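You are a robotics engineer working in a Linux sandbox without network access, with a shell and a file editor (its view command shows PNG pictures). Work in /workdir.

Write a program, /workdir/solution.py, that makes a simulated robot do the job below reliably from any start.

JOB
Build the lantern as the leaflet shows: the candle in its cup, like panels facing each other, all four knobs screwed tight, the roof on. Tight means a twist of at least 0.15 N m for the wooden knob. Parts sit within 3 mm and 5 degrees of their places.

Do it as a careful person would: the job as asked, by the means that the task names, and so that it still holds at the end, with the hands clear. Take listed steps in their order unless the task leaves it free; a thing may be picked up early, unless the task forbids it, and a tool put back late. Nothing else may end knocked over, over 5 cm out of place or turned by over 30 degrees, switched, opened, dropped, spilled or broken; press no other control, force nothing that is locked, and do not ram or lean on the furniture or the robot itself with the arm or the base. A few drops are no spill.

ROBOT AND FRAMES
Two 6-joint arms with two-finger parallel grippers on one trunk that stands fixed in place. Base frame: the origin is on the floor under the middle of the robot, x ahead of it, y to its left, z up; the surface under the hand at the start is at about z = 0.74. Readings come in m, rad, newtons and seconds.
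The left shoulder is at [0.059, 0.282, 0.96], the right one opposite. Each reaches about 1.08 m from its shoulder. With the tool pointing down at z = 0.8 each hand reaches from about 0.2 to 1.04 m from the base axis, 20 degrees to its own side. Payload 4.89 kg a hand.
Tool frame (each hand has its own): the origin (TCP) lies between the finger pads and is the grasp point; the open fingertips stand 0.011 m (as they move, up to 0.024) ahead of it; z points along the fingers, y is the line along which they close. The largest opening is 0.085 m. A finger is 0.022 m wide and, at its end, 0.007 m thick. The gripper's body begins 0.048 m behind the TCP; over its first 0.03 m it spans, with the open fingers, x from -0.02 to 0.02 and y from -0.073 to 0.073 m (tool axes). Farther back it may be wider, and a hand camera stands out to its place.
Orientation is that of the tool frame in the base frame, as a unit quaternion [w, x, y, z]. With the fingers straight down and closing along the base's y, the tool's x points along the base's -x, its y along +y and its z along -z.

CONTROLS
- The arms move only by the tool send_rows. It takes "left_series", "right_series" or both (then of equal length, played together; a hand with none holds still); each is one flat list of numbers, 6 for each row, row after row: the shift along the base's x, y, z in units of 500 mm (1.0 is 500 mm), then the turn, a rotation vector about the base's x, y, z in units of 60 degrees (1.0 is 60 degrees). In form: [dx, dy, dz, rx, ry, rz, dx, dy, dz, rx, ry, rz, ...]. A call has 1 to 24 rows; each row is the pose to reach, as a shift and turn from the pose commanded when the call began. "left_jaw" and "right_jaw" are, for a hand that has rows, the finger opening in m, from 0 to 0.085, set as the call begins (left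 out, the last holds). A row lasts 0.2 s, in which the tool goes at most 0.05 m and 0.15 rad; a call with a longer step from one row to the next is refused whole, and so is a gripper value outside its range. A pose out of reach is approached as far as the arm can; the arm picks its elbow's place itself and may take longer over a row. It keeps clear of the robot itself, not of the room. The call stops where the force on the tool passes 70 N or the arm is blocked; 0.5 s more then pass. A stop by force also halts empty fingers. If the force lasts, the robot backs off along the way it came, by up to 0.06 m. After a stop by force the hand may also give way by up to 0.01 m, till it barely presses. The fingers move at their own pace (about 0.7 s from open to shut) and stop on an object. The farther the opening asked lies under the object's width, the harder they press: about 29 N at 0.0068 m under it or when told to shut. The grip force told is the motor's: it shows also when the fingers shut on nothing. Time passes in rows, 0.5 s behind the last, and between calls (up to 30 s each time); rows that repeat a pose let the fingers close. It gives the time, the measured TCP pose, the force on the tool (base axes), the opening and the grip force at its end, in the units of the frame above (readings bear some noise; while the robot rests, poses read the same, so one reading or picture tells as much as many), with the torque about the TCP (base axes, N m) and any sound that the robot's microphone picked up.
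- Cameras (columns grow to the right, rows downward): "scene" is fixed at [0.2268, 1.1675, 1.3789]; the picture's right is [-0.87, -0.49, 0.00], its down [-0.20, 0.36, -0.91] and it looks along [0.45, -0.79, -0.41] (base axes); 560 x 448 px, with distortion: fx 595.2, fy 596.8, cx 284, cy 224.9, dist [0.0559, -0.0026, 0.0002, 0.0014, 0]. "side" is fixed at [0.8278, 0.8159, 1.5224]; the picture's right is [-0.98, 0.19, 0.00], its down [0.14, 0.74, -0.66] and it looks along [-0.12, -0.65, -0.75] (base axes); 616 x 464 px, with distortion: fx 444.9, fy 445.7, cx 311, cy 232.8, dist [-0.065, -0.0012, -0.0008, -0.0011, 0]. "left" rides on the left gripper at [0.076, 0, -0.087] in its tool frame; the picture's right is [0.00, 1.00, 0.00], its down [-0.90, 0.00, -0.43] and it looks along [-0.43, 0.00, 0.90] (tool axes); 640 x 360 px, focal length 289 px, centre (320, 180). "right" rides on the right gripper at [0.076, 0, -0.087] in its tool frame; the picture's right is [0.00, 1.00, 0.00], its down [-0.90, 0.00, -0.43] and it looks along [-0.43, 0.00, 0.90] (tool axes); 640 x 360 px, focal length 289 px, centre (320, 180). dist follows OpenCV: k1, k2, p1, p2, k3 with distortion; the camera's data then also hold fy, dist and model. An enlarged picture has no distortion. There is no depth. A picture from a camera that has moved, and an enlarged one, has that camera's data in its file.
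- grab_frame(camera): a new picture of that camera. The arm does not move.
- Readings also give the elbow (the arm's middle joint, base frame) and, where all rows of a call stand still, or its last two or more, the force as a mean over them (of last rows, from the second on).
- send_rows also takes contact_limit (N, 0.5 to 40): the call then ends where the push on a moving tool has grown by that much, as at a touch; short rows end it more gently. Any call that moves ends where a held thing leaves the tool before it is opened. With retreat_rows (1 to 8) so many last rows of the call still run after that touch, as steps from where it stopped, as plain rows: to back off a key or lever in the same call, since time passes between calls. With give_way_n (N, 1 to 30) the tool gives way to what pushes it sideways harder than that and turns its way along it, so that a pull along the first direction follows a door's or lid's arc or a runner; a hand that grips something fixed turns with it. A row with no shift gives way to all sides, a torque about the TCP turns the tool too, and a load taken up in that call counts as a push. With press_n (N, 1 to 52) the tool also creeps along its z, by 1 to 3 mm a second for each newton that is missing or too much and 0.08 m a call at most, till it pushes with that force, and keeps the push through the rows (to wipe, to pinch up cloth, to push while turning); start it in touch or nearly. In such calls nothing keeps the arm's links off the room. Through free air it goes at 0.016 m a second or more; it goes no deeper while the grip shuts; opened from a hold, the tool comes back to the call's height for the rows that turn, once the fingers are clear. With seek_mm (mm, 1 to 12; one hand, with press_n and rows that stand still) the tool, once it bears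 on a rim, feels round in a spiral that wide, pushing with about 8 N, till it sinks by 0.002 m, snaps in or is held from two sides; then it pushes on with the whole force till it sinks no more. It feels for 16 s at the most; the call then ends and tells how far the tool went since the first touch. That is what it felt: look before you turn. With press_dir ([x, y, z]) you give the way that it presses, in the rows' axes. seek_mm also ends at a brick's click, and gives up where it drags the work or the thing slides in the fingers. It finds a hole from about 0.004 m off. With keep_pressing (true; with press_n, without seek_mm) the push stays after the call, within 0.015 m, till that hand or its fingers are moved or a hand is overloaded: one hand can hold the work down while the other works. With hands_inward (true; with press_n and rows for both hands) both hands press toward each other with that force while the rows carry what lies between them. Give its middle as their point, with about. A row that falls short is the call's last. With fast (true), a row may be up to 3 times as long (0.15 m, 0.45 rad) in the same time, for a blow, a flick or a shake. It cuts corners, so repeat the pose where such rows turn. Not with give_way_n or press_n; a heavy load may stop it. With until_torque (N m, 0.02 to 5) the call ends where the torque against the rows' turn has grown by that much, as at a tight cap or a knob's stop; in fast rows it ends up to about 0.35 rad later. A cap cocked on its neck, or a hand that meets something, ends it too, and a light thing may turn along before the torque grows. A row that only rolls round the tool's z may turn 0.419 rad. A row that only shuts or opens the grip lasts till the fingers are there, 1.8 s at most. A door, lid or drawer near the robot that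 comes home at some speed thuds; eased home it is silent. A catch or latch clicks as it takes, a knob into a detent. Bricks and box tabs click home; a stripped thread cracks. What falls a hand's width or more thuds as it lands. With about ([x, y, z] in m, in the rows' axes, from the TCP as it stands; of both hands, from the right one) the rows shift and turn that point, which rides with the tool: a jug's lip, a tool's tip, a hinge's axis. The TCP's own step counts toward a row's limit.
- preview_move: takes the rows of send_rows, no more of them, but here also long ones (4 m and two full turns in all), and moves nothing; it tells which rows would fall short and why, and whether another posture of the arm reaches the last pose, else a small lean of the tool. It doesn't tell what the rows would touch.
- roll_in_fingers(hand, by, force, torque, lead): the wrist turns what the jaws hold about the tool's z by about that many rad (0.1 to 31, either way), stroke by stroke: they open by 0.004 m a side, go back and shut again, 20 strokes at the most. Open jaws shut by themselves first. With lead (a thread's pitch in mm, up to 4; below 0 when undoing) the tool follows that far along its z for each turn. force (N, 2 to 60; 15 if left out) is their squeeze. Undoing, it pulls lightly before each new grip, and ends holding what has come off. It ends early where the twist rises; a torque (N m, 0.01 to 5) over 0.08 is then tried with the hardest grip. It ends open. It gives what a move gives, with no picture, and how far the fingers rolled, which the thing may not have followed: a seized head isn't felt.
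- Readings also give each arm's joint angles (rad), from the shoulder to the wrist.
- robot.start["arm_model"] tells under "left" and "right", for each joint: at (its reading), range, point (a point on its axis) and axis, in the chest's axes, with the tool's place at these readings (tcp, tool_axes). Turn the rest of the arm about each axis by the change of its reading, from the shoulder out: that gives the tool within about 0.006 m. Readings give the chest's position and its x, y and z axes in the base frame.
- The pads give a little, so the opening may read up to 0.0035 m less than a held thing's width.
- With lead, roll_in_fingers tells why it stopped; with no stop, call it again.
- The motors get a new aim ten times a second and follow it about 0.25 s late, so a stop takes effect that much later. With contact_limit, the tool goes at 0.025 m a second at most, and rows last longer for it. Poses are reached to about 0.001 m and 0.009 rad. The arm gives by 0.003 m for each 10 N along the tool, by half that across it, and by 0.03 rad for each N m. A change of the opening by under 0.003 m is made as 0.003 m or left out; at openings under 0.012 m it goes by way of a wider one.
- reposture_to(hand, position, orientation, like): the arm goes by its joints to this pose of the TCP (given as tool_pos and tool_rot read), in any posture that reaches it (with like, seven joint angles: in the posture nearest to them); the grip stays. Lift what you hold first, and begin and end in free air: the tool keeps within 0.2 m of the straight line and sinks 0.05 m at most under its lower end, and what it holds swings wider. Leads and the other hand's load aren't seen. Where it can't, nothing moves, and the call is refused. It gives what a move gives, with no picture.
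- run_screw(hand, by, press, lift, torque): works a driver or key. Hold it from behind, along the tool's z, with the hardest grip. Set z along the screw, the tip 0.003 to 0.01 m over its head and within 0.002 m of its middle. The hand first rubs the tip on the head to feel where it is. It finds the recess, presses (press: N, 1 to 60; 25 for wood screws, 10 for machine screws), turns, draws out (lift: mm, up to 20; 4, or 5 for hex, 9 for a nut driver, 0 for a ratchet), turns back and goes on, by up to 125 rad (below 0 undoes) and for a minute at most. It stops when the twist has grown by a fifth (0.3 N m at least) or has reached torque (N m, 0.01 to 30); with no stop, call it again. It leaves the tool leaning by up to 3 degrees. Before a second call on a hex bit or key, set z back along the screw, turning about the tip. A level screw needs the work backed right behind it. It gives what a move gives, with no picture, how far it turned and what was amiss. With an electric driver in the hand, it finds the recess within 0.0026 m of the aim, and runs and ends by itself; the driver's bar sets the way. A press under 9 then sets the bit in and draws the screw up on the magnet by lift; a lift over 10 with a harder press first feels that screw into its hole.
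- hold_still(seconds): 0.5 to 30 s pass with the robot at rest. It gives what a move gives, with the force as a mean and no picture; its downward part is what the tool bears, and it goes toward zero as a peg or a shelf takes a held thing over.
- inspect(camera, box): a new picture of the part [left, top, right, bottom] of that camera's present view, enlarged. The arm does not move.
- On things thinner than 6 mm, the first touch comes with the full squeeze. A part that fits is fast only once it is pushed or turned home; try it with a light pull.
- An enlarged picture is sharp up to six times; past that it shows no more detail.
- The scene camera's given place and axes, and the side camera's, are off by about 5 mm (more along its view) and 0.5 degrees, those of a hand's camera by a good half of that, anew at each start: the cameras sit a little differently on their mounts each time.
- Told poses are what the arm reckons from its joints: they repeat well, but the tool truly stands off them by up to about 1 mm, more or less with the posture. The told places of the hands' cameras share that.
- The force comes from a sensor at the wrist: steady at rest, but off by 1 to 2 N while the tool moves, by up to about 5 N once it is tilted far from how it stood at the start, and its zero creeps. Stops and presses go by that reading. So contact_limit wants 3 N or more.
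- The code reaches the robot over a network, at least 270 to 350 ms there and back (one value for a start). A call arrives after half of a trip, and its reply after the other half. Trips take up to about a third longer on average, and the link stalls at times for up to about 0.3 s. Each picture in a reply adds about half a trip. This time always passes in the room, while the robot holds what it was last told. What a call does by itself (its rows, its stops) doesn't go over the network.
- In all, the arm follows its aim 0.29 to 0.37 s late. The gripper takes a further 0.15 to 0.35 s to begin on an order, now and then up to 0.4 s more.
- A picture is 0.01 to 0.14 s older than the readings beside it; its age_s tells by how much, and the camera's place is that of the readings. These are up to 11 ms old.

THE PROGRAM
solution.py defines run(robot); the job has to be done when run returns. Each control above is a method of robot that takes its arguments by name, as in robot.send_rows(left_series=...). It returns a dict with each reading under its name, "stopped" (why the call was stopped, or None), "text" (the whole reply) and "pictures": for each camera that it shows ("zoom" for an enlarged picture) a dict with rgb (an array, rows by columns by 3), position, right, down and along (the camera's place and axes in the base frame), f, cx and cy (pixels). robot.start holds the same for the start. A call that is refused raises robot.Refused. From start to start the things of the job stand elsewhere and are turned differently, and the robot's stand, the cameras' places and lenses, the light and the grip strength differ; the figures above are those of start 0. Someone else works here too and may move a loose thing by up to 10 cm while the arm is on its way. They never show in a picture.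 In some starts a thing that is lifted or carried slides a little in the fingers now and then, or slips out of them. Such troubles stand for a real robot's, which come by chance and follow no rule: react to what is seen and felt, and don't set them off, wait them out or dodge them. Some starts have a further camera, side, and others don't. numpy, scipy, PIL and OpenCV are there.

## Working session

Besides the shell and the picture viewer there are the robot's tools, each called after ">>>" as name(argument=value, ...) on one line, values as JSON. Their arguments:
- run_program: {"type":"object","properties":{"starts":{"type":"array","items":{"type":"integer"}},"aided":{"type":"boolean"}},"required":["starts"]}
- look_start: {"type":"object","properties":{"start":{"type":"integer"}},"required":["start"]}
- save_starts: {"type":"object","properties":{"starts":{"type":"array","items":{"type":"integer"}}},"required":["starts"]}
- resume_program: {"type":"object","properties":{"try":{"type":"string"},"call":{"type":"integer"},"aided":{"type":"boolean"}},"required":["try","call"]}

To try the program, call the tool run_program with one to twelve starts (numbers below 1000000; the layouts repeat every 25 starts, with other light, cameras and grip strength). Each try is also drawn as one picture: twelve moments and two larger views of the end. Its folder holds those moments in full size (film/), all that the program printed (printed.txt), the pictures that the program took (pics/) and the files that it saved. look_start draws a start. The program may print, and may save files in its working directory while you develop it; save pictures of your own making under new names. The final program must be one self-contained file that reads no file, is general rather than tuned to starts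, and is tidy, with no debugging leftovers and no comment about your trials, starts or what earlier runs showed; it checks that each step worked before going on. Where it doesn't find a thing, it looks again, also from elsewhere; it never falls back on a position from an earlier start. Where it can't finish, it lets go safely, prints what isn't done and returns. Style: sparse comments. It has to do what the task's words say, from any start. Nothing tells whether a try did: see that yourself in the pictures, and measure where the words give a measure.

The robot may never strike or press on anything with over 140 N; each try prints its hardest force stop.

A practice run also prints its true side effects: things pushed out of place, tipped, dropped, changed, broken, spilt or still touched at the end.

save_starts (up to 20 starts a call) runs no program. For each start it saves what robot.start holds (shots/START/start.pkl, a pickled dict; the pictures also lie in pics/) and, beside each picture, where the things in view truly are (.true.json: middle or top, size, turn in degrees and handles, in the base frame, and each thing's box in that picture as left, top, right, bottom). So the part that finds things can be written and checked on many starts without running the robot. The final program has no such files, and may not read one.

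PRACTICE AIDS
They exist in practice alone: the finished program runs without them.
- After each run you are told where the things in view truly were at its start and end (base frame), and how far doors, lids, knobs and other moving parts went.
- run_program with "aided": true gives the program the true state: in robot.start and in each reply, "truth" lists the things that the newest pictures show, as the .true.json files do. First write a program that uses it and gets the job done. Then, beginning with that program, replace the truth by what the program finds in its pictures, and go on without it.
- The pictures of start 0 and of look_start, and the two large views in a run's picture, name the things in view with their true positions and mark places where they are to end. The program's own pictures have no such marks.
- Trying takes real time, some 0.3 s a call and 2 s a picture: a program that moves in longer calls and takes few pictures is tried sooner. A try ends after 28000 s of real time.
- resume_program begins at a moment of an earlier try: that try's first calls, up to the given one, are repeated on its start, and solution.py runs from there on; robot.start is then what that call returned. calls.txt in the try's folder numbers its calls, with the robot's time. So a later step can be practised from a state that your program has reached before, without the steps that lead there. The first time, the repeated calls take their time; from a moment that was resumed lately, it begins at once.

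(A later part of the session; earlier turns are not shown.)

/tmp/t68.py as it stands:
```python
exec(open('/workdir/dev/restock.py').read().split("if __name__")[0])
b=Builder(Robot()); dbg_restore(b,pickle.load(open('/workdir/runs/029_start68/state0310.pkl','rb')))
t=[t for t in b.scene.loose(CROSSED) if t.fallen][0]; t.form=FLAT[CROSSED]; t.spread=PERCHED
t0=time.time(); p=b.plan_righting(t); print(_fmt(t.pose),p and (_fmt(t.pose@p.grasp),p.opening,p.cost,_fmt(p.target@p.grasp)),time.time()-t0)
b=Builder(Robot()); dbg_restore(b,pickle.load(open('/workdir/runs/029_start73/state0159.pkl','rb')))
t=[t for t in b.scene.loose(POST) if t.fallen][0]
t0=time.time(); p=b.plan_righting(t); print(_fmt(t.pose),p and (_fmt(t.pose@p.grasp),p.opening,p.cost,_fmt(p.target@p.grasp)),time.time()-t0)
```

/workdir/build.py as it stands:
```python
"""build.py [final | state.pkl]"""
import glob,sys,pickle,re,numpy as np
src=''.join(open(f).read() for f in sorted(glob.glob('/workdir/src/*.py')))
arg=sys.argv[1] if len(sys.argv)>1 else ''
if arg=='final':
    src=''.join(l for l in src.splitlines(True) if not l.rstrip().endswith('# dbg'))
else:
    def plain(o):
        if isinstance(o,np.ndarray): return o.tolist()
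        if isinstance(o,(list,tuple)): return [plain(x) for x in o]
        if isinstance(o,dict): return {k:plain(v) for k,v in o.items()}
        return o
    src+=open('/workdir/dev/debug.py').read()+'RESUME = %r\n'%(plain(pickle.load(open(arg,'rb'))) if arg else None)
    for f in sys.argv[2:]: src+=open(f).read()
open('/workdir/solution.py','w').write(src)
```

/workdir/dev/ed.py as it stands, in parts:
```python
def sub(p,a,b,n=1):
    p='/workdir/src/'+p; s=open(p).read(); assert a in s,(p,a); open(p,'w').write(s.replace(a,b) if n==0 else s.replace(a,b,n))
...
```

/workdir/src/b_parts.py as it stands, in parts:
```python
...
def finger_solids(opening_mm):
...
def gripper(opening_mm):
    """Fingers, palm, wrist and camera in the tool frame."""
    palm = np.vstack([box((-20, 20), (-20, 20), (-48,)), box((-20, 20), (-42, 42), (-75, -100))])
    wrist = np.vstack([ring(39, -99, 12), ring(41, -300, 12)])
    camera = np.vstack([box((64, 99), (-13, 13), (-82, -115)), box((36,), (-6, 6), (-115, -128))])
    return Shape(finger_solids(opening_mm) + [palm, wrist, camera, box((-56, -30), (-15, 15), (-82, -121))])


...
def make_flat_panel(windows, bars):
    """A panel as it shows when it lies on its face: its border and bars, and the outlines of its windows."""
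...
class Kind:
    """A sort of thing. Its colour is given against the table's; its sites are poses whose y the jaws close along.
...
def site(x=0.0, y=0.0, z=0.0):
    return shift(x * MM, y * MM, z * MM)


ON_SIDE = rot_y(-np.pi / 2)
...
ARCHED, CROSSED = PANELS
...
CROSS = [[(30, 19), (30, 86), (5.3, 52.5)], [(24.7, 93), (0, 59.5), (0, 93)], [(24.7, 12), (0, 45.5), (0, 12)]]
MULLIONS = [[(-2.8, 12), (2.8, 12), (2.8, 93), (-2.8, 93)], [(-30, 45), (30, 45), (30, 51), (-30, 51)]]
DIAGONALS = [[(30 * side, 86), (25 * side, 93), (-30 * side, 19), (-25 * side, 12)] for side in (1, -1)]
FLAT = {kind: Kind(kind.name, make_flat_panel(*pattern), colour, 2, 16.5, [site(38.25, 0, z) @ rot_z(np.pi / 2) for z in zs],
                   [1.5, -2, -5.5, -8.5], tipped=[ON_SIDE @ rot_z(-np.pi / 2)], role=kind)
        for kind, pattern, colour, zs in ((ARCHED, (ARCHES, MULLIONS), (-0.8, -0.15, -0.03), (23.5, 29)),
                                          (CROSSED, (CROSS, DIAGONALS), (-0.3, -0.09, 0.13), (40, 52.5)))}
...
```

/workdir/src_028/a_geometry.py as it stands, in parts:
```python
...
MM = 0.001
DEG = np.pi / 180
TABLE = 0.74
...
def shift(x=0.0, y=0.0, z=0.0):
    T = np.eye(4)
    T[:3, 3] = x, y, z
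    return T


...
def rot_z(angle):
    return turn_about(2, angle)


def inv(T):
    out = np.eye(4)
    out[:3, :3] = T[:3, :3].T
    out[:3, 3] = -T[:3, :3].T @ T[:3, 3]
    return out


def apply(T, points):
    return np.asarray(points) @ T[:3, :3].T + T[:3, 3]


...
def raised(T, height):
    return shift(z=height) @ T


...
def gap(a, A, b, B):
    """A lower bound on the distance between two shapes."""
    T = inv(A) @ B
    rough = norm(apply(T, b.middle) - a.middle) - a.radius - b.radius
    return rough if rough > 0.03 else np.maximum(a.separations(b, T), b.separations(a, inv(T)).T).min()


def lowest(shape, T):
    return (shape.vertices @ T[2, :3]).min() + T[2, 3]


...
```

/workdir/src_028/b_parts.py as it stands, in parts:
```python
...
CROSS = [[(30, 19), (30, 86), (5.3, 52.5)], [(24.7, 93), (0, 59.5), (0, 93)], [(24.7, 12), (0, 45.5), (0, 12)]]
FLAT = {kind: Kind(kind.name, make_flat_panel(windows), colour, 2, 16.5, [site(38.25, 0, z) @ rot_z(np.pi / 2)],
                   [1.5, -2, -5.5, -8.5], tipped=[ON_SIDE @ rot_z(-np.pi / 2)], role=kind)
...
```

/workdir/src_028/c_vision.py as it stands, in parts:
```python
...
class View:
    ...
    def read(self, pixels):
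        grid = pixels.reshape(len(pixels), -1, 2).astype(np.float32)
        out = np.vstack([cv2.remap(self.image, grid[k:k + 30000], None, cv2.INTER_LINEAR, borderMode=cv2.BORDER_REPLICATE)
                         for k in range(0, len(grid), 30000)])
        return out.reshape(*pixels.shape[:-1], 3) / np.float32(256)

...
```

```bash
cd /workdir; cat src/a_geometry.py; cat dev/debug.py
```

```text
"""Builds the lantern kit: cup, candle, posts, panels, top frame, knobs and roof."""
import collections
import contextlib
import copy
import functools
import itertools
import re

import cv2
import numpy as np
from scipy import ndimage
from scipy.spatial import ConvexHull
from scipy.spatial.transform import Rotation

MM = 0.001
DEG = np.pi / 180
TABLE = 0.74
HANDS = ("left", "right")
UP = np.array([0.0, 0.0, 1.0])


# ---------------------------------------------------------------- poses

def pose(position=(0, 0, 0), turn=(0, 0, 0)):
    T = np.eye(4)
    T[:3, :3] = Rotation.from_rotvec(turn).as_matrix()
    T[:3, 3] = position
    return T


def shift(x=0.0, y=0.0, z=0.0):
    T = np.eye(4)
    T[:3, 3] = x, y, z
    return T


def turn_about(axis, angle):
    i, j = (axis + 1) % 3, (axis + 2) % 3
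    T = np.eye(4)
    T[i, i] = T[j, j] = np.cos(angle)
    T[j, i] = np.sin(angle)
    T[i, j] = -T[j, i]
    return T


def rot_x(angle):
    return turn_about(0, angle)


def rot_y(angle):
    return turn_about(1, angle)


def rot_z(angle):
    return turn_about(2, angle)


def inv(T):
    out = np.eye(4)
    out[:3, :3] = T[:3, :3].T
    out[:3, 3] = -T[:3, :3].T @ T[:3, 3]
    return out


def apply(T, points):
    return np.asarray(points) @ T[:3, :3].T + T[:3, 3]


def offset(A, B):
    """Shift and turn that take A to B, in the axes both are given in."""
    return np.r_[B[:3, 3] - A[:3, 3], Rotation.from_matrix(B[:3, :3] @ A[:3, :3].T).as_rotvec()]


def moved(T, twist):
    out = pose(turn=twist[3:]) @ T
    out[:3, 3] = T[:3, 3] + twist[:3]
    return out


def spun(T, point, turn):
    """The pose turned about a point of its own, by a rotation vector in the world's axes."""
    return moved(T @ shift(*point), np.r_[0, 0, 0, turn]) @ shift(*-point)


def raised(T, height):
    return shift(z=height) @ T


def heading(T):
    return np.arctan2(T[1, 0], T[0, 0])


def lean(T):
    return np.arccos(np.clip(T[2, 2], -1, 1))


def wrap(angle, period=2 * np.pi):
    return (angle + period / 2) % period - period / 2


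def dot(a, b):
    return np.einsum("...i,...i", a, b)


def norm(v):
    return np.sqrt(dot(v, v))


# ---------------------------------------------------------------- shapes

def ring(radius, z, sides=32, at=(0, 0)):
    a = (np.arange(sides) + 0.5) * 2 * np.pi / sides
    return np.c_[at[0] + radius * np.cos(a), at[1] + radius * np.sin(a), np.full(sides, z)]


def square(side, z, at=(0, 0)):
    return ring(side / np.sqrt(2), z, 4, at)


def box(xs, ys, zs):
    return np.array(list(itertools.product(xs, ys, zs)), float)


def loop(points):
    return list(zip(points, np.roll(points, -1, axis=0)))


def facets(*rings):
    """The edges of a faceted body through these rings."""
    return sum((loop(r) for r in rings), []) + [e for a, b in zip(rings, rings[1:]) for e in zip(a, b)]


def quarters(points):
    return [apply(rot_z(k * np.pi / 2), points) for k in range(4)]


def bounding_planes(vertices):
    planes = ConvexHull(vertices).equations
    return planes[np.unique(planes.round(6), axis=0, return_index=True)[1]]


class Shape:
    """A rigid part, given in mm: convex solids, crisp edges, and upright cones whose outline shows."""

    def __init__(self, solids, edges=(), cones=(), spacing=3.0, period=90):
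        self.solids = [np.asarray(vertices, float) * MM for vertices in solids]
        self.cones = np.array(cones, float).reshape(-1, 6) * MM
        self.spacing = spacing * MM
        self.period = period * DEG
        planes = [bounding_planes(vertices) for vertices in self.solids]
        self.vertices, self.planes = np.vstack(self.solids), np.vstack(planes)
        self.first_vertices, self.first_planes = (np.cumsum([0] + [len(p) for p in parts[:-1]])
                                                  for parts in (self.solids, planes))
        self.middle = (self.vertices.min(0) + self.vertices.max(0)) / 2
        self.radius = norm(self.vertices - self.middle).max()
        self.height = self.vertices[:, 2].max()
        self.points, self.tangents = self.sample(np.reshape(edges, (-1, 2, 3)) * MM)

    def sample(self, edges):
        """Evenly spaced points on these edges, and their tangents."""
        spans = edges[:, 1] - edges[:, 0]
        counts = (norm(spans) / self.spacing + 0.37).astype(int).clip(1)
        edge = np.repeat(np.arange(len(edges)), counts)
        shares = (np.arange(len(edge)) - (np.cumsum(counts) - counts)[edge] + 0.5) / counts[edge]
        return edges[edge, 0] + shares[:, None] * spans[edge], (spans / norm(spans)[:, None])[edge]

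    def hides(self, eye, points, margin):
        """Which points the shape, grown by the margin, hides from the eye."""
        normals = self.planes[:, :3]
        rates = (normals @ (points - eye).T).astype(np.float32) + np.float32(1e-12)
        crossings = (margin - normals @ eye - self.planes[:, 3]).astype(np.float32)[:, None] / rates
        entries, exits = crossings * (rates < 0), np.where(rates > 0, crossings, 1)
        hidden = np.zeros(len(points), bool)
        for a, b in itertools.pairwise([*self.first_planes, None]):
            hidden |= entries[a:b].max(0, initial=0) < exits[a:b].min(0, initial=1)
        return hidden

    def distance(self, points):
        return np.maximum.reduceat(points @ self.planes[:, :3].T + self.planes[:, 3], self.first_planes, -1).min(-1)

    def separations(self, other, T):
        """How far each solid of the other shape, at pose T, stays beyond a face of each of these."""
        heights = self.planes[:, :3] @ apply(T, other.vertices).T + self.planes[:, 3:]
        return np.maximum.reduceat(np.minimum.reduceat(heights, other.first_vertices, 1), self.first_planes, 0)

    def outline(self, eye):
        """Points and tangents of the edges that are seen from eye (in the shape's frame)."""
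        points, tangents = self.points, self.tangents
        if len(self.cones):
            x, y, r0, z0, r1, z1 = self.cones.T
            cosines = (r0 + (r1 - r0) * (eye[2] - z0) / (z1 - z0)) / np.hypot(eye[0] - x, eye[1] - y).clip(1e-9)
            a = np.arctan2(eye[1] - y, eye[0] - x) + np.outer([-1, 1], np.arccos(cosines.clip(-1, 1)))
            ends = np.array([[x + r * np.cos(a), y + r * np.sin(a), z + 0 * a] for r, z in ((r0, z0), (r1, z1))])
            flanks = self.sample(ends.transpose(2, 3, 0, 1)[:, np.abs(cosines) < 1].reshape(-1, 2, 3))
            points, tangents = np.vstack([points, flanks[0]]), np.vstack([tangents, flanks[1]])
        rays = points - eye
        seen = ~self.hides(eye, points, -0.1 * MM) & (dot(rays, tangents) ** 2 < 0.9775 * dot(rays, rays))
        return points[seen], tangents[seen]


def joined(bodies, period=90):
    """One shape of several upright ones, each given with its pose."""
    whole = Shape([apply(T, solid) / MM for shape, T in bodies for solid in shape.solids], period=period)
    whole.points = np.vstack([apply(T, shape.points) for shape, T in bodies])
    whole.tangents = np.vstack([shape.tangents @ T[:3, :3].T for shape, T in bodies])
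    whole.cones = np.vstack([shape.cones + [T[0, 3], T[1, 3], 0, T[2, 3], 0, T[2, 3]] for shape, T in bodies])
    return whole


def gap(a, A, b, B):
    """A lower bound on the distance between two shapes."""
    T = inv(A) @ B
    rough = norm(apply(T, b.middle) - a.middle) - a.radius - b.radius
    return rough if rough > 0.03 else np.maximum(a.separations(b, T), b.separations(a, inv(T)).T).min()


def lowest(shape, T):
    return (shape.vertices @ T[2, :3]).min() + T[2, 3]


def highest(shape, T):
    return (shape.vertices @ T[2, :3]).max() + T[2, 3]


def line(A, B, step=0.035, turn=0.11):
    """Poses on the straight way from A (left out) to B."""
    twist = offset(A, B)
    count = int(max(norm(twist[:3]) / step, norm(twist[3:]) / turn)) + 1
    return [moved(A, twist * (k + 1) / count) for k in range(count)]


def subdivided(poses, step, turn=0.11):
    """The way through these poses (the first left out) in short steps."""
    return [T for A, B in itertools.pairwise(poses) for T in line(A, B, step, turn)]


# ---- development only
import os, resource, pickle, time, traceback
_D = {'n': 0, 'robot': None, 'draw': True}
def _fmt(a):
    if isinstance(a, Hand):
        return f"{a.name[0].upper()} {_fmt(a.pose)} w{a.opening*1000:.1f} F{a.force.round(1).tolist()} T{a.torque.round(2).tolist()}" + (f" STOP[{a.stopped}]" if a.stopped else "")
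    if isinstance(a, np.ndarray) and a.shape == (4, 4):
        tilt = lean(a) / DEG
        return "(%.1f %.1f %.1f|%.1f t%.1f)" % (*a[:3, 3] * 1000, heading(a) / DEG, min(tilt, 180 - tilt) if tilt > 125 else tilt)
    if isinstance(a, np.ndarray) and a.shape == (6,):
        return "<%.2f %.2f %.2f|%.2f %.2f %.2f>" % (*a[:3] * 1000, *a[3:] / DEG)
    return str(a)
def dbg(*a):
    with open('log.txt', 'a') as f: print(f"#{_D['n']}", *map(_fmt, a), file=f)
def dbg_draw(name, views, items, others):
    if not _D['draw']: return
    v = views[0]; im = (v.image // 256).astype(np.uint8)
    for sh, T in items:
        P, _ = visible_outline(v, sh, T, others)
        for p in v.project(apply(T, P)): cv2.circle(im, tuple(np.round(p * 16).astype(int)), 10, (255, 0, 0), -1, cv2.LINE_AA, 4)
    cv2.imwrite(f"d{_D['n']:04d}_{name}.jpg", im[:, :, ::-1])
class _Spy:
    def __init__(s, r): s.r = r; s.start = r.start; s.Refused = r.Refused; s.b = None
    def __getattr__(s, k):
        def call(**kw):
            _D['n'] += 1
            r = getattr(s.r, k)(**kw)
            extra = [l for l in r['text'].split('\n') if not l.startswith(('left', 'right', 'chest', 'clock'))]
            if extra and k not in ('grab_frame', 'inspect'): dbg('TEXT', extra)
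            return r
        return call
def dbg_state(b):
    st = dict(things=[(t.kind.name, t.pose, t.seat) for t in b.scene.things], corners=b.scene.corners, mounts=[h.mount for h in b.hands], n=_D['n'])
    pickle.dump(st, open(f"state{_D['n']:04d}.pkl", 'wb'))
def dbg_restore(b, st):
    kinds = {k.name: k for k in (LEAFLET, RACK, BASE, *STEPS)}
    for name, T, seat in st['things']:
        b.scene.things.append(Thing(kinds[name], np.array(T))); b.scene.things[-1].seat = None if seat is None else np.array(seat); b.scene.things[-1].tight = True
    b.scene.corners = np.array(st['corners']); _D['n'] = st['n']
    for h, m in zip(b.hands, st['mounts']): h.mount[:] = m; b.calibrated.add(h)
    first = b.survey
    def skip(): b.survey = first
    if not RESURVEY: b.survey = skip
def dbg_run(b):
    b.robot = _Spy(b.robot)
    for h in b.hands: h.robot = b.robot
    if RESUME: dbg_restore(b, RESUME)
    dbg_inject(b); inner = b.build_in
    def build_in(kind):
        dbg_state(b); dbg('=====', kind.name, 'cpu %.0f' % time.process_time(), 'rss', resource.getrusage(resource.RUSAGE_SELF).ru_maxrss // 1024); inner(kind)
    b.build_in = build_in
    try:
        b.work()
    except Exception:
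        dbg(traceback.format_exc()); print(traceback.format_exc().splitlines()[-1])
INJECT = {}; RESURVEY = False
def dbg_inject(b):
    """INJECT[start] = [(kind name, nth long carry, share of the level way, tilt deg, tilt heading)]"""
    m = re.search(r'start(\d+)', os.getcwd())
    todo = list(INJECT.get(int(m[1]) if m else None, INJECT.get(None, [])))
    dbg('cwd', os.getcwd(), todo)
    seen = collections.Counter(); move = Hand.move
    def dropping(h, poses, **o):
        if h.held and 'jaw' in o and norm(poses[-1][:2, 3] - h.pose[:2, 3]) > 0.08:
            name = h.held.kind.name; seen[name] += 1
            for ev in todo:
                if ev[:2] == (name, seen[name]):
                    d = np.cumsum([0] + [norm(A[:2, 3] - B[:2, 3]) for A, B in zip(poses, poses[1:])])
                    k = int(np.searchsorted(d, ev[2] * d[-1] if ev[2] > 0 else d[-1] + ev[2]))
                    move(h, poses[:k]); rest = poses[k:k + 4]
                    if ev[3]:
                        T = moved(h.pose, [0, 0, 0, *(ev[3] * DEG * np.r_[heading_vector(ev[4] * DEG), 0])])
                        move(h, line(h.pose, T)); rest = [h.pose] * 3
                    t, h.held = h.held, None
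                    dbg('INJECT', name, h.pose @ h.grip)
                    h.follow(rest, jaw=t.form.width + 0.012); h.held = t; h.set_jaw(0)
        return move(h, poses, **o)
    Hand.move = dropping
```

```bash
cd /workdir; python3 - <<'EOF'
exec(open('dev/ed.py').read())
sub('b_parts.py',"DIAGONALS = [[(30 * side, 86), (25 * side, 93), (-30 * side, 19), (-25 * side, 12)] for side in (1, -1)]",
"DIAGONALS = [[(26 * side, 92), (25 * side, 93), (-30 * side, 19), (-29 * side, 18)] for side in (1, -1)]")
EOF
cat > /tmp/t68c.py <<'EOF'
exec(open('/workdir/dev/restock.py').read().split("if __name__")[0])
def table(bars,zs):
  F=Kind('x',make_flat_panel(CROSS,bars),None,2,16.5,[site(38.25,0,z)@rot_z(np.pi/2) for z in zs],[1.5,-2,-5.5,-8.5],tipped=[ON_SIDE@rot_z(-np.pi/2)],role=CROSSED)
  T=shift(0.7,0.2,TABLE)@F.tipped[0][0]
  for tilt in (0,15,30,37.5,45,52.5):
    row=[]
    for g,c in zip(F.grasps,F.costs):
        P=T@g
        if abs(np.arccos(-P[2,2])/DEG-tilt)<1 and g[0,3]>0 and (P[0,2]>=-1e-6) and P[1,1]*1>0:
            o=[min(gap(gripper(w),raised(P,h),F.shape,T) for h in (0,0.004,0.008,0.012))*1000 for w in (32,26)]
            row.append('b%d low%.1f own %.1f %.1f'%(round(c/0.3),(lowest(gripper(26),P)-TABLE)*1000,*o))
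    print(zs,tilt,*sorted(row),sep=' | ')
full=[[(30 * side, 86), (25 * side, 93), (-30 * side, 19), (-25 * side, 12)] for side in (1, -1)]
thin=[[(28 * side, 89), (27 * side, 90), (-28 * side, 16), (-27 * side, 15)] for side in (1, -1)]
for bars in (full,thin):
  for z in (46,52.5,59): table(bars,(z,))
  print()
EOF
python3 build.py >/dev/null; timeout 300 python3 /tmp/t68c.py
```

```text
(46,) | 0 | b0 low2.0 own -2.3 0.1 | b1 low5.5 own -0.0 0.1 | b2 low9.0 own 3.5 3.0 | b3 low12.0 own 6.5 6.0
(46,) | 15 | b0 low-0.8 own -2.2 -0.3 | b1 low2.5 own -1.6 0.7 | b2 low5.9 own 0.4 1.3 | b3 low8.8 own 3.3 2.8
(46,) | 30 | b0 low-3.4 own -4.7 -2.7 | b1 low-0.4 own -5.7 -3.2 | b2 low2.7 own -2.9 -3.3 | b3 low5.3 own -0.3 -0.7
(46,) | 37.5 | b0 low-4.5 own -6.6 -4.0 | b1 low-1.7 own -7.3 -5.3 | b2 low1.0 own -4.6 -5.0 | b3 low3.4 own -2.2 -2.6
(46,) | 45 | b0 low-5.5 own -8.2 -5.6 | b1 low-3.0 own -8.7 -7.1 | b2 low-0.6 own -6.2 -6.6 | b3 low1.6 own -4.1 -4.4
(46,) | 52.5 | b0 low-11.7 own -9.5 -6.8 | b1 low-9.5 own -9.9 -8.5 | b2 low-7.4 own -7.8 -8.1 | b3 low-5.6 own -6.0 -6.3
(52.5,) | 0 | b0 low2.0 own 1.6 2.0 | b1 low5.5 own 1.6 4.0 | b2 low9.0 own 3.5 4.0 | b3 low12.0 own 6.5 6.0
(52.5,) | 15 | b0 low-0.8 own -3.9 -1.4 | b1 low2.5 own -3.0 -2.0 | b2 low5.9 own 0.4 -0.1 | b3 low8.8 own 3.3 2.8
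(52.5,) | 30 | b0 low-3.4 own -8.6 -6.0 | b1 low-0.4 own -5.9 -6.4 | b2 low2.7 own -2.9 -3.3 | b3 low5.3 own -0.3 -0.7
(52.5,) | 37.5 | b0 low-4.5 own -10.1 -7.9 | b1 low-1.7 own -7.3 -7.7 | b2 low1.0 own -4.6 -5.0 | b3 low3.4 own -2.2 -2.6
(52.5,) | 45 | b0 low-5.5 own -11.1 -9.5 | b1 low-3.0 own -8.7 -9.0 | b2 low-0.6 own -6.2 -6.6 | b3 low1.6 own -4.1 -4.4
(52.5,) | 52.5 | b0 low-11.7 own -12.0 -10.7 | b1 low-9.5 own -9.9 -10.2 | b2 low-7.4 own -7.8 -8.1 | b3 low-5.6 own -6.0 -6.3
(59,) | 0 | b0 low2.0 own -2.3 0.1 | b1 low5.5 own -0.0 0.1 | b2 low9.0 own 3.5 3.0 | b3 low12.0 own 6.5 6.0
(59,) | 15 | b0 low-0.8 own -6.4 -5.3 | b1 low2.5 own -3.0 -3.5 | b2 low5.9 own 0.4 -0.1 | b3 low8.8 own 3.3 2.8
(59,) | 30 | b0 low-3.4 own -9.0 -9.4 | b1 low-0.4 own -5.9 -6.4 | b2 low2.7 own -2.9 -3.3 | b3 low5.3 own -0.3 -0.7
(59,) | 37.5 | b0 low-4.5 own -10.1 -10.5 | b1 low-1.7 own -7.3 -7.7 | b2 low1.0 own -4.6 -5.0 | b3 low3.4 own -2.2 -2.6
(59,) | 45 | b0 low-5.5 own -11.1 -11.5 | b1 low-3.0 own -8.7 -9.0 | b2 low-0.6 own -6.2 -6.6 | b3 low1.6 own -4.1 -4.4
(59,) | 52.5 | b0 low-11.7 own -12.0 -11.7 | b1 low-9.5 own -9.9 -10.2 | b2 low-7.4 own -7.8 -8.1 | b3 low-5.6 own -6.0 -6.3

(46,) | 0 | b0 low2.0 own 1.1 2.0 | b1 low5.5 own 1.1 3.5 | b2 low9.0 own 3.5 3.5 | b3 low12.0 own 6.5 6.0
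(46,) | 15 | b0 low-0.8 own 0.2 1.0 | b1 low2.5 own 1.8 3.1 | b2 low5.9 own 2.3 4.7 | b3 low8.8 own 3.3 4.3
(46,) | 30 | b0 low-3.4 own -2.3 -2.7 | b1 low-0.4 own -2.3 0.2 | b2 low2.7 own -2.9 -0.8 | b3 low5.3 own -0.3 -0.7
(46,) | 37.5 | b0 low-4.5 own -3.5 -3.9 | b1 low-1.7 own -4.5 -1.9 | b2 low1.0 own -4.6 -3.2 | b3 low3.4 own -2.2 -2.6
(46,) | 45 | b0 low-5.5 own -4.8 -5.1 | b1 low-3.0 own -6.3 -3.7 | b2 low-0.6 own -6.2 -5.2 | b3 low1.6 own -4.1 -4.4
(46,) | 52.5 | b0 low-11.7 own -6.1 -6.3 | b1 low-9.5 own -7.7 -5.1 | b2 low-7.4 own -7.8 -6.7 | b3 low-5.6 own -6.0 -6.3
(52.5,) | 0 | b0 low2.0 own 2.5 4.0 | b1 low5.5 own 5.0 4.7 | b2 low9.0 own 5.0 4.7 | b3 low12.0 own 6.5 6.0
(52.5,) | 15 | b0 low-0.8 own -0.5 -0.3 | b1 low2.5 own -1.0 1.4 | b2 low5.9 own 0.4 0.9 | b3 low8.8 own 3.3 2.8
(52.5,) | 30 | b0 low-3.4 own -5.2 -2.7 | b1 low-0.4 own -5.9 -3.7 | b2 low2.7 own -2.9 -3.3 | b3 low5.3 own -0.3 -0.7
(52.5,) | 37.5 | b0 low-4.5 own -7.1 -4.5 | b1 low-1.7 own -7.3 -5.8 | b2 low1.0 own -4.6 -5.0 | b3 low3.4 own -2.2 -2.6
(52.5,) | 45 | b0 low-5.5 own -8.7 -6.1 | b1 low-3.0 own -8.7 -7.6 | b2 low-0.6 own -6.2 -6.6 | b3 low1.6 own -4.1 -4.4
(52.5,) | 52.5 | b0 low-11.7 own -10.0 -7.3 | b1 low-9.5 own -9.9 -9.0 | b2 low-7.4 own -7.8 -8.1 | b3 low-5.6 own -6.0 -6.3
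(59,) | 0 | b0 low2.0 own 1.1 2.0 | b1 low5.5 own 1.1 3.5 | b2 low9.0 own 3.5 3.5 | b3 low12.0 own 6.5 6.0
(59,) | 15 | b0 low-0.8 own -4.4 -1.9 | b1 low2.5 own -3.0 -2.4 | b2 low5.9 own 0.4 -0.1 | b3 low8.8 own 3.3 2.8
(59,) | 30 | b0 low-3.4 own -9.0 -6.5 | b1 low-0.4 own -5.9 -6.4 | b2 low2.7 own -2.9 -3.3 | b3 low5.3 own -0.3 -0.7
(59,) | 37.5 | b0 low-4.5 own -10.1 -8.4 | b1 low-1.7 own -7.3 -7.7 | b2 low1.0 own -4.6 -5.0 | b3 low3.4 own -2.2 -2.6
(59,) | 45 | b0 low-5.5 own -11.1 -9.7 | b1 low-3.0 own -8.7 -9.0 | b2 low-0.6 own -6.2 -6.6 | b3 low1.6 own -4.1 -4.4
(59,) | 52.5 | b0 low-11.7 own -12.0 -9.7 | b1 low-9.5 own -9.9 -9.7 | b2 low-7.4 own -7.8 -8.1 | b3 low-5.6 own -6.0 -6.3
```

```bash
cd /workdir; python3 - <<'EOF'
s=open('/tmp/t68c.py').read()
s=s[:s.index('full=')]+'''
for n in (4,6,8):
  bars=[[(side*(x+e), z-0.7*e*1.6) for x,z in ends for e in (-2.6,2.6)] for side in (1,-1) for ends in itertools.pairwise(np.linspace((-27.5,15.5),(27.5,89.5),n+1))]
  bars=[[(side*(x+2.5*e), z-3.5*e) for x,z in ends for e in (-1,1)] for side in (1,-1) for ends in itertools.pairwise(np.linspace((-27.5,15.5),(27.5,89.5),n+1))]
  for z in (40,43,46,52.5): table(bars,(z,))
  print()
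'''
open('/tmp/t68d.py','w').write(s.replace('(0,15,30,37.5,45,52.5)','(0,15,30,37.5,45)'))
EOF
timeout 300 python3 /tmp/t68d.py | tail -43
```

```text
(40,) | 0 | b0 low2.0 own -3.5 -2.6 | b1 low5.5 own -0.0 -0.5 | b2 low9.0 own 3.5 3.0 | b3 low12.0 own 6.5 6.0
(40,) | 15 | b0 low-0.8 own -4.4 -2.6 | b1 low2.5 own -0.9 -1.4 | b2 low5.9 own 2.6 2.1 | b3 low8.8 own 3.6 4.7
(40,) | 30 | b0 low-3.4 own -5.0 -2.6 | b1 low-0.4 own -1.5 -1.8 | b2 low2.7 own 2.0 1.5 | b3 low5.3 own 3.6 4.5
(40,) | 37.5 | b0 low-4.5 own -4.7 -2.5 | b1 low-1.7 own -1.6 -1.2 | b2 low1.0 own 1.9 1.4 | b3 low3.4 own 3.6 4.0
(40,) | 45 | b0 low-5.5 own -4.2 -2.0 | b1 low-3.0 own -2.3 -0.5 | b2 low-0.6 own 0.2 0.1 | b3 low1.6 own 2.0 1.9
(43,) | 0 | b0 low2.0 own -3.5 -1.7 | b1 low5.5 own -0.0 -0.5 | b2 low9.0 own 3.5 3.0 | b3 low12.0 own 6.5 6.0
(43,) | 15 | b0 low-0.8 own -3.6 -1.6 | b1 low2.5 own -0.1 -0.6 | b2 low5.9 own 3.4 2.9 | b3 low8.8 own 3.6 4.7
(43,) | 30 | b0 low-3.4 own -3.4 -1.1 | b1 low-0.4 own 0.0 -0.1 | b2 low2.7 own 3.4 3.0 | b3 low5.3 own 3.4 3.4
(43,) | 37.5 | b0 low-4.5 own -2.9 -0.7 | b1 low-1.7 own -0.7 0.1 | b2 low1.0 own 1.7 1.6 | b3 low3.4 own 1.7 1.7
(43,) | 45 | b0 low-5.5 own -2.9 -0.2 | b1 low-3.0 own -2.3 -0.2 | b2 low-0.6 own -0.2 -0.2 | b3 low1.6 own -0.2 -0.2
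(46,) | 0 | b0 low2.0 own -2.3 0.1 | b1 low5.5 own -0.0 0.1 | b2 low9.0 own 3.5 3.0 | b3 low12.0 own 6.5 6.0
(46,) | 15 | b0 low-0.8 own -2.2 0.1 | b1 low2.5 own 0.7 0.7 | b2 low5.9 own 3.0 3.0 | b3 low8.8 own 3.3 3.0
(46,) | 30 | b0 low-3.4 own -2.3 0.1 | b1 low-0.4 own 0.8 0.3 | b2 low2.7 own 0.8 0.8 | b3 low5.3 own 0.8 0.8
(46,) | 37.5 | b0 low-4.5 own -2.9 -0.7 | b1 low-1.7 own -0.7 -0.7 | b2 low1.0 own -0.7 -0.7 | b3 low3.4 own -0.7 -0.7
(46,) | 45 | b0 low-5.5 own -2.9 -2.3 | b1 low-3.0 own -2.3 -2.3 | b2 low-0.6 own -2.3 -2.3 | b3 low1.6 own -2.3 -2.3
(52.5,) | 0 | b0 low2.0 own 1.6 2.0 | b1 low5.5 own 1.6 4.0 | b2 low9.0 own 3.5 4.0 | b3 low12.0 own 6.5 6.0
(52.5,) | 15 | b0 low-0.8 own -3.2 -1.4 | b1 low2.5 own -3.0 -2.0 | b2 low5.9 own 0.4 -0.1 | b3 low8.8 own 3.3 2.8
(52.5,) | 30 | b0 low-3.4 own -4.9 -2.6 | b1 low-0.4 own -4.9 -2.6 | b2 low2.7 own -2.9 -2.6 | b3 low5.3 own -0.3 -0.7
(52.5,) | 37.5 | b0 low-4.5 own -5.6 -2.8 | b1 low-1.7 own -5.6 -2.6 | b2 low1.0 own -4.6 -2.6 | b3 low3.4 own -2.2 -2.6
(52.5,) | 45 | b0 low-5.5 own -5.6 -3.9 | b1 low-3.0 own -5.6 -2.7 | b2 low-0.6 own -5.6 -2.6 | b3 low1.6 own -4.1 -2.6

(40,) | 0 | b0 low2.0 own -3.5 -3.5 | b1 low5.5 own -0.0 -0.5 | b2 low9.0 own 3.5 3.0 | b3 low12.0 own 6.5 6.0
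(40,) | 15 | b0 low-0.8 own -2.8 -3.3 | b1 low2.5 own -1.0 0.2 | b2 low5.9 own 1.8 2.0 | b3 low8.8 own 4.8 4.3
(40,) | 30 | b0 low-3.4 own -1.9 -2.4 | b1 low-0.4 own -1.0 1.1 | b2 low2.7 own 0.5 2.0 | b3 low5.3 own 3.3 3.0
(40,) | 37.5 | b0 low-4.5 own -1.4 -1.9 | b1 low-1.7 own -1.0 1.6 | b2 low1.0 own -0.0 2.0 | b3 low3.4 own 1.7 2.0
(40,) | 45 | b0 low-5.5 own -1.4 -1.9 | b1 low-3.0 own -1.0 1.6 | b2 low-0.6 own -0.4 2.0 | b3 low1.6 own -0.2 2.0
(43,) | 0 | b0 low2.0 own -3.5 -1.7 | b1 low5.5 own -0.0 -0.5 | b2 low9.0 own 3.5 3.0 | b3 low12.0 own 6.5 6.0
(43,) | 15 | b0 low-0.8 own -2.0 -1.6 | b1 low2.5 own -0.9 1.0 | b2 low5.9 own 2.6 2.1 | b3 low8.8 own 3.3 3.0
(43,) | 30 | b0 low-3.4 own -1.0 -0.9 | b1 low-0.4 own -1.0 2.0 | b2 low2.7 own 0.7 2.0 | b3 low5.3 own 0.7 2.0
(43,) | 37.5 | b0 low-4.5 own -1.0 -0.1 | b1 low-1.7 own -1.0 2.0 | b2 low1.0 own -0.7 2.0 | b3 low3.4 own -0.7 2.0
(43,) | 45 | b0 low-5.5 own -1.0 0.2 | b1 low-3.0 own -1.0 0.7 | b2 low-0.6 own -1.0 0.7 | b3 low1.6 own -1.0 1.9
(46,) | 0 | b0 low2.0 own -2.3 0.1 | b1 low5.5 own -0.0 0.1 | b2 low9.0 own 3.5 3.0 | b3 low12.0 own 6.5 6.0
(46,) | 15 | b0 low-0.8 own -1.2 0.2 | b1 low2.5 own -0.1 1.8 | b2 low5.9 own 0.4 2.0 | b3 low8.8 own 3.3 2.8
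(46,) | 30 | b0 low-3.4 own -1.0 0.7 | b1 low-0.4 own -1.0 1.1 | b2 low2.7 own -1.0 2.0 | b3 low5.3 own -0.3 2.0
(46,) | 37.5 | b0 low-4.5 own -1.0 -0.1 | b1 low-1.7 own -1.0 -0.1 | b2 low1.0 own -1.0 1.6 | b3 low3.4 own -1.0 2.0
(46,) | 45 | b0 low-5.5 own -1.5 -1.5 | b1 low-3.0 own -1.5 -1.5 | b2 low-0.6 own -1.0 -0.2 | b3 low1.6 own -1.0 1.9
(52.5,) | 0 | b0 low2.0 own 1.6 2.0 | b1 low5.5 own 1.6 4.0 | b2 low9.0 own 3.5 4.0 | b3 low12.0 own 6.5 6.0
(52.5,) | 15 | b0 low-0.8 own -1.0 -0.3 | b1 low2.5 own -1.0 2.0 | b2 low5.9 own 0.4 2.0 | b3 low8.8 own 3.3 2.8
(52.5,) | 30 | b0 low-3.4 own -2.3 -2.7 | b1 low-0.4 own -1.0 0.3 | b2 low2.7 own -1.0 0.5 | b3 low5.3 own -0.3 0.5
(52.5,) | 37.5 | b0 low-4.5 own -3.5 -3.9 | b1 low-1.7 own -1.0 -1.2 | b2 low1.0 own -1.0 -0.9 | b3 low3.4 own -1.0 -0.9
(52.5,) | 45 | b0 low-5.5 own -4.8 -4.5 | b1 low-3.0 own -2.5 -2.7 | b2 low-0.6 own -2.5 -2.5 | b3 low1.6 own -2.5 -2.5
```

```bash
cd /workdir; cp src_028/b_parts.py src/b_parts.py; grep -n -A3 "^FLAT" src/b_parts.py; python3 - <<'EOF'
exec(open('dev/ed.py').read())
sub('b_parts.py',"FLAT = {kind: Kind(kind.name, make_flat_panel(windows), colour, 2, 16.5, [site(38.25, 0, z) @ rot_z(np.pi / 2)],",
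"# A lying panel is taken by its border; the high site keeps a leaning finger's lower corner in the middle of a window.\nFLAT = {kind: Kind(kind.name, make_flat_panel(windows), colour, 2, 16.5, [site(38.25, 20, z) @ rot_z(np.pi / 2)],")
sub('b_parts.py',"[1.5, -2, -5.5, -8.5]","[21, 18.3, 15.5]")
EOF
python3 build.py >/dev/null
cat > /tmp/t68e.py <<'EOF'
exec(open('/workdir/dev/restock.py').read().split("if __name__")[0])
F=FLAT[CROSSED]; T=shift(0.7,0.2,TABLE)@F.tipped[0][0]
for tilt in (0,15,22.5,30,37.5,45,52.5):
    row=[]
    for g,c in zip(F.grasps,F.costs):
        P=T@g
        if abs(np.arccos(-P[2,2])/DEG-tilt)<1 and g[1,3]>-0.01 and (P[0,2]>=-1e-6) and P[1,1]*1>0 and lowest(gripper(26),P)>TABLE-0.01:
            v=apply(P,finger_solids(16.5)[0]*MM); lo=apply(inv(T),v[v[:,2].argmin()])/MM
            row.append('b%d low%.1f corner %s'%(round(c/0.3),(lowest(gripper(26),P)-TABLE)*1000,lo.round(1)))
    print(tilt,*sorted(row),sep=' | ')
EOF
timeout 100 python3 /tmp/t68e.py; timeout 300 python3 /tmp/t68.py
```

```text
186:FLAT = {kind: Kind(kind.name, make_flat_panel(windows), colour, 2, 16.5, [site(38.25, 0, z) @ rot_z(np.pi / 2)],
187-                   [1.5, -2, -5.5, -8.5], tipped=[ON_SIDE @ rot_z(-np.pi / 2)], role=kind)
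188-        for kind, windows, colour, z in ((ARCHED, ARCHES, (-0.8, -0.15, -0.03), 29),
189-                                         (CROSSED, CROSS, (-0.3, -0.09, 0.13), 52.5))}
0 | b0 low2.5 corner [30.  -1.  41.5] | b1 low5.2 corner [30.   1.7 41.5] | b2 low8.0 corner [30.   4.5 41.5]
15 | b0 low0.3 corner [30.  -3.1 57.7] | b1 low2.9 corner [30.  -0.5 58.4] | b2 low5.6 corner [30.   2.2 59.1]
22.5 | b0 low-0.2 corner [30.  -3.6 54.6] | b1 low2.3 corner [30.  -1.1 55.7] | b2 low4.9 corner [30.   1.5 56.7]
30 | b0 low-0.3 corner [30.  -3.7 51.5] | b1 low2.1 corner [30.  -1.3 52.9] | b2 low4.5 corner [30.   1.1 54.3]
37.5 | b0 low0.0 corner [30.  -3.4 48.4] | b1 low2.2 corner [30.  -1.2 50.1] | b2 low4.4 corner [30.   1.  51.8]
45 | b0 low0.7 corner [30.  -2.6 45.4] | b1 low2.6 corner [30.  -0.7 47.3] | b2 low4.6 corner [30.   1.3 49.3]
52.5 | b0 low-3.5 corner [30.  -1.5 42.5] | b1 low-1.9 corner [30.   0.1 44.7] | b2 low-0.2 corner [30.   1.8 46.9]
(705.5 143.5 743.0|174.9 t74.8) ('(671.3 194.2 778.5|-95.5 t37.3)', 0.0325, np.float64(1.713088407860304), '(763.8 511.2 795.2|-165.0 t37.5)') 0.10996532440185547
(716.5 116.0 752.1|-153.7 t90.0) ('(640.3 193.8 767.0|134.5 t45.0)', 0.04, np.float64(2.9639414595033418), '(704.9 -225.0 848.9|-180.0 t45.0)') 0.6703603267669678
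```

```bash
cd /workdir; (ONLY=crossed N=4 timeout 500 python3 dev/mockfall.py 3 7 11 16 > /tmp/mf1.txt 2>&1 &) ; ONLY=arched N=4 timeout 500 python3 dev/mockfall.py 3 7 11 16 > /tmp/mf2.txt 2>&1; sleep 5; cat /tmp/mf1.txt /tmp/mf2.txt
```

```text
3 crossed panel 0 (688.2 252.0 743.0|-56.1 t90.0) dir -146 room 4 reach 0.65 ok moves 2 cpu 1
3 crossed panel 0 (609.0 -174.8 743.0|165.7 t90.0) dir 76 room 29 reach 0.60 ok moves 2 cpu 1
3 crossed panel 0 (971.5 -27.4 743.0|-147.3 t90.0) dir 123 room 30 reach 0.99 ok moves 2 cpu 2
3 crossed panel 0 (706.6 145.2 743.0|-111.5 t90.0) dir 159 room 9 reach 0.70 ok moves 2 cpu 1
7 crossed panel 0 (706.1 116.0 743.0|-108.8 t90.0) dir 161 room 8 reach 0.71 ok moves 2 cpu 1
7 crossed panel 0 (659.3 58.7 743.0|-146.7 t90.0) dir 123 room 6 reach 0.70 ok moves 2 cpu 1
7 crossed panel 0 (842.6 296.1 743.0|-4.9 t90.0) dir -95 room 16 reach 0.79 ok moves 2 cpu 1
7 crossed panel 0 (837.6 -19.7 743.0|59.3 t90.0) dir -31 room 23 reach 0.87 ok moves 3 cpu 3
11 crossed panel 0 (878.1 14.7 743.0|148.0 t90.0) dir 58 room 17 reach 0.91 ok moves 2 cpu 2
11 crossed panel 0 (820.9 80.9 743.0|90.7 t90.0) dir 1 room 2 reach 0.83 ok moves 3 cpu 3
11 crossed panel 0 (683.4 151.9 743.0|-113.2 t90.0) dir 157 room 16 reach 0.68 ok moves 2 cpu 1
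11 crossed panel 0 (835.0 -76.1 743.0|-11.5 t90.0) dir -102 room 0 reach 0.85 ok moves 3 cpu 4
16 crossed panel 0 (682.5 258.3 743.0|25.1 t90.0) dir -65 room 6 reach 0.64 ok moves 2 cpu 1
16 crossed panel 0 (963.7 143.6 743.0|-94.8 t90.0) dir 175 room 39 reach 0.95 ok moves 2 cpu 1
16 crossed panel 0 (718.1 154.3 743.0|160.7 t90.0) dir 71 room 1 reach 0.71 ok moves 2 cpu 1
16 crossed panel 0 (915.0 176.9 743.0|-76.3 t90.0) dir -166 room 34 reach 0.89 ok moves 3 cpu 3
3 arched panel 0 (668.1 147.8 743.0|-49.1 t90.0) dir -139 room 9 reach 0.67 FAIL no way is clear to move the arched panel moves 0 cpu 11
3 arched panel 0 (704.6 157.1 743.0|-118.6 t90.0) dir 151 room 0 reach 0.70 ok moves 2 cpu 1
3 arched panel 0 (606.2 211.6 743.0|53.7 t90.0) dir -36 room 13 reach 0.58 ok moves 2 cpu 1
3 arched panel 0 (596.2 150.7 743.0|61.8 t90.0) dir -28 room 2 reach 0.60 ok moves 2 cpu 2
7 arched panel 0 (672.4 116.0 743.0|-108.8 t90.0) dir 161 room 15 reach 0.68 ok moves 2 cpu 2
7 arched panel 0 (603.7 69.0 743.0|138.6 t90.0) dir 49 room 9 reach 0.65 ok moves 2 cpu 1
7 arched panel 0 (659.3 167.8 743.0|-7.0 t90.0) dir -97 room 4 reach 0.65 ok moves 3 cpu 3
7 arched panel 0 (802.3 296.1 743.0|-4.9 t90.0) dir -95 room 16 reach 0.75 ok moves 3 cpu 3
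11 arched panel 0 (675.2 314.6 743.0|-6.6 t90.0) dir -97 room 6 reach 0.62 ok moves 2 cpu 1
11 arched panel 0 (699.9 159.9 743.0|-85.6 t90.0) dir -176 room 4 reach 0.69 ok moves 2 cpu 1
11 arched panel 0 (833.8 -76.1 743.0|-11.5 t90.0) dir -102 room 1 reach 0.85 ok moves 2 cpu 1
11 arched panel 0 (678.3 176.1 743.0|-65.4 t90.0) dir -155 room 22 reach 0.66 ok moves 2 cpu 1
16 arched panel 0 (666.8 258.3 743.0|25.1 t90.0) dir -65 room 21 reach 0.63 ok moves 2 cpu 1
16 arched panel 0 (944.3 143.6 743.0|-94.8 t90.0) dir 175 room 37 reach 0.93 ok moves 2 cpu 2
16 arched panel 0 (687.8 154.3 743.0|160.7 t90.0) dir 71 room 8 reach 0.68 ok moves 2 cpu 1
16 arched panel 0 (884.6 176.9 743.0|-76.3 t90.0) dir -166 room 22 reach 0.86 ok moves 3 cpu 3
```

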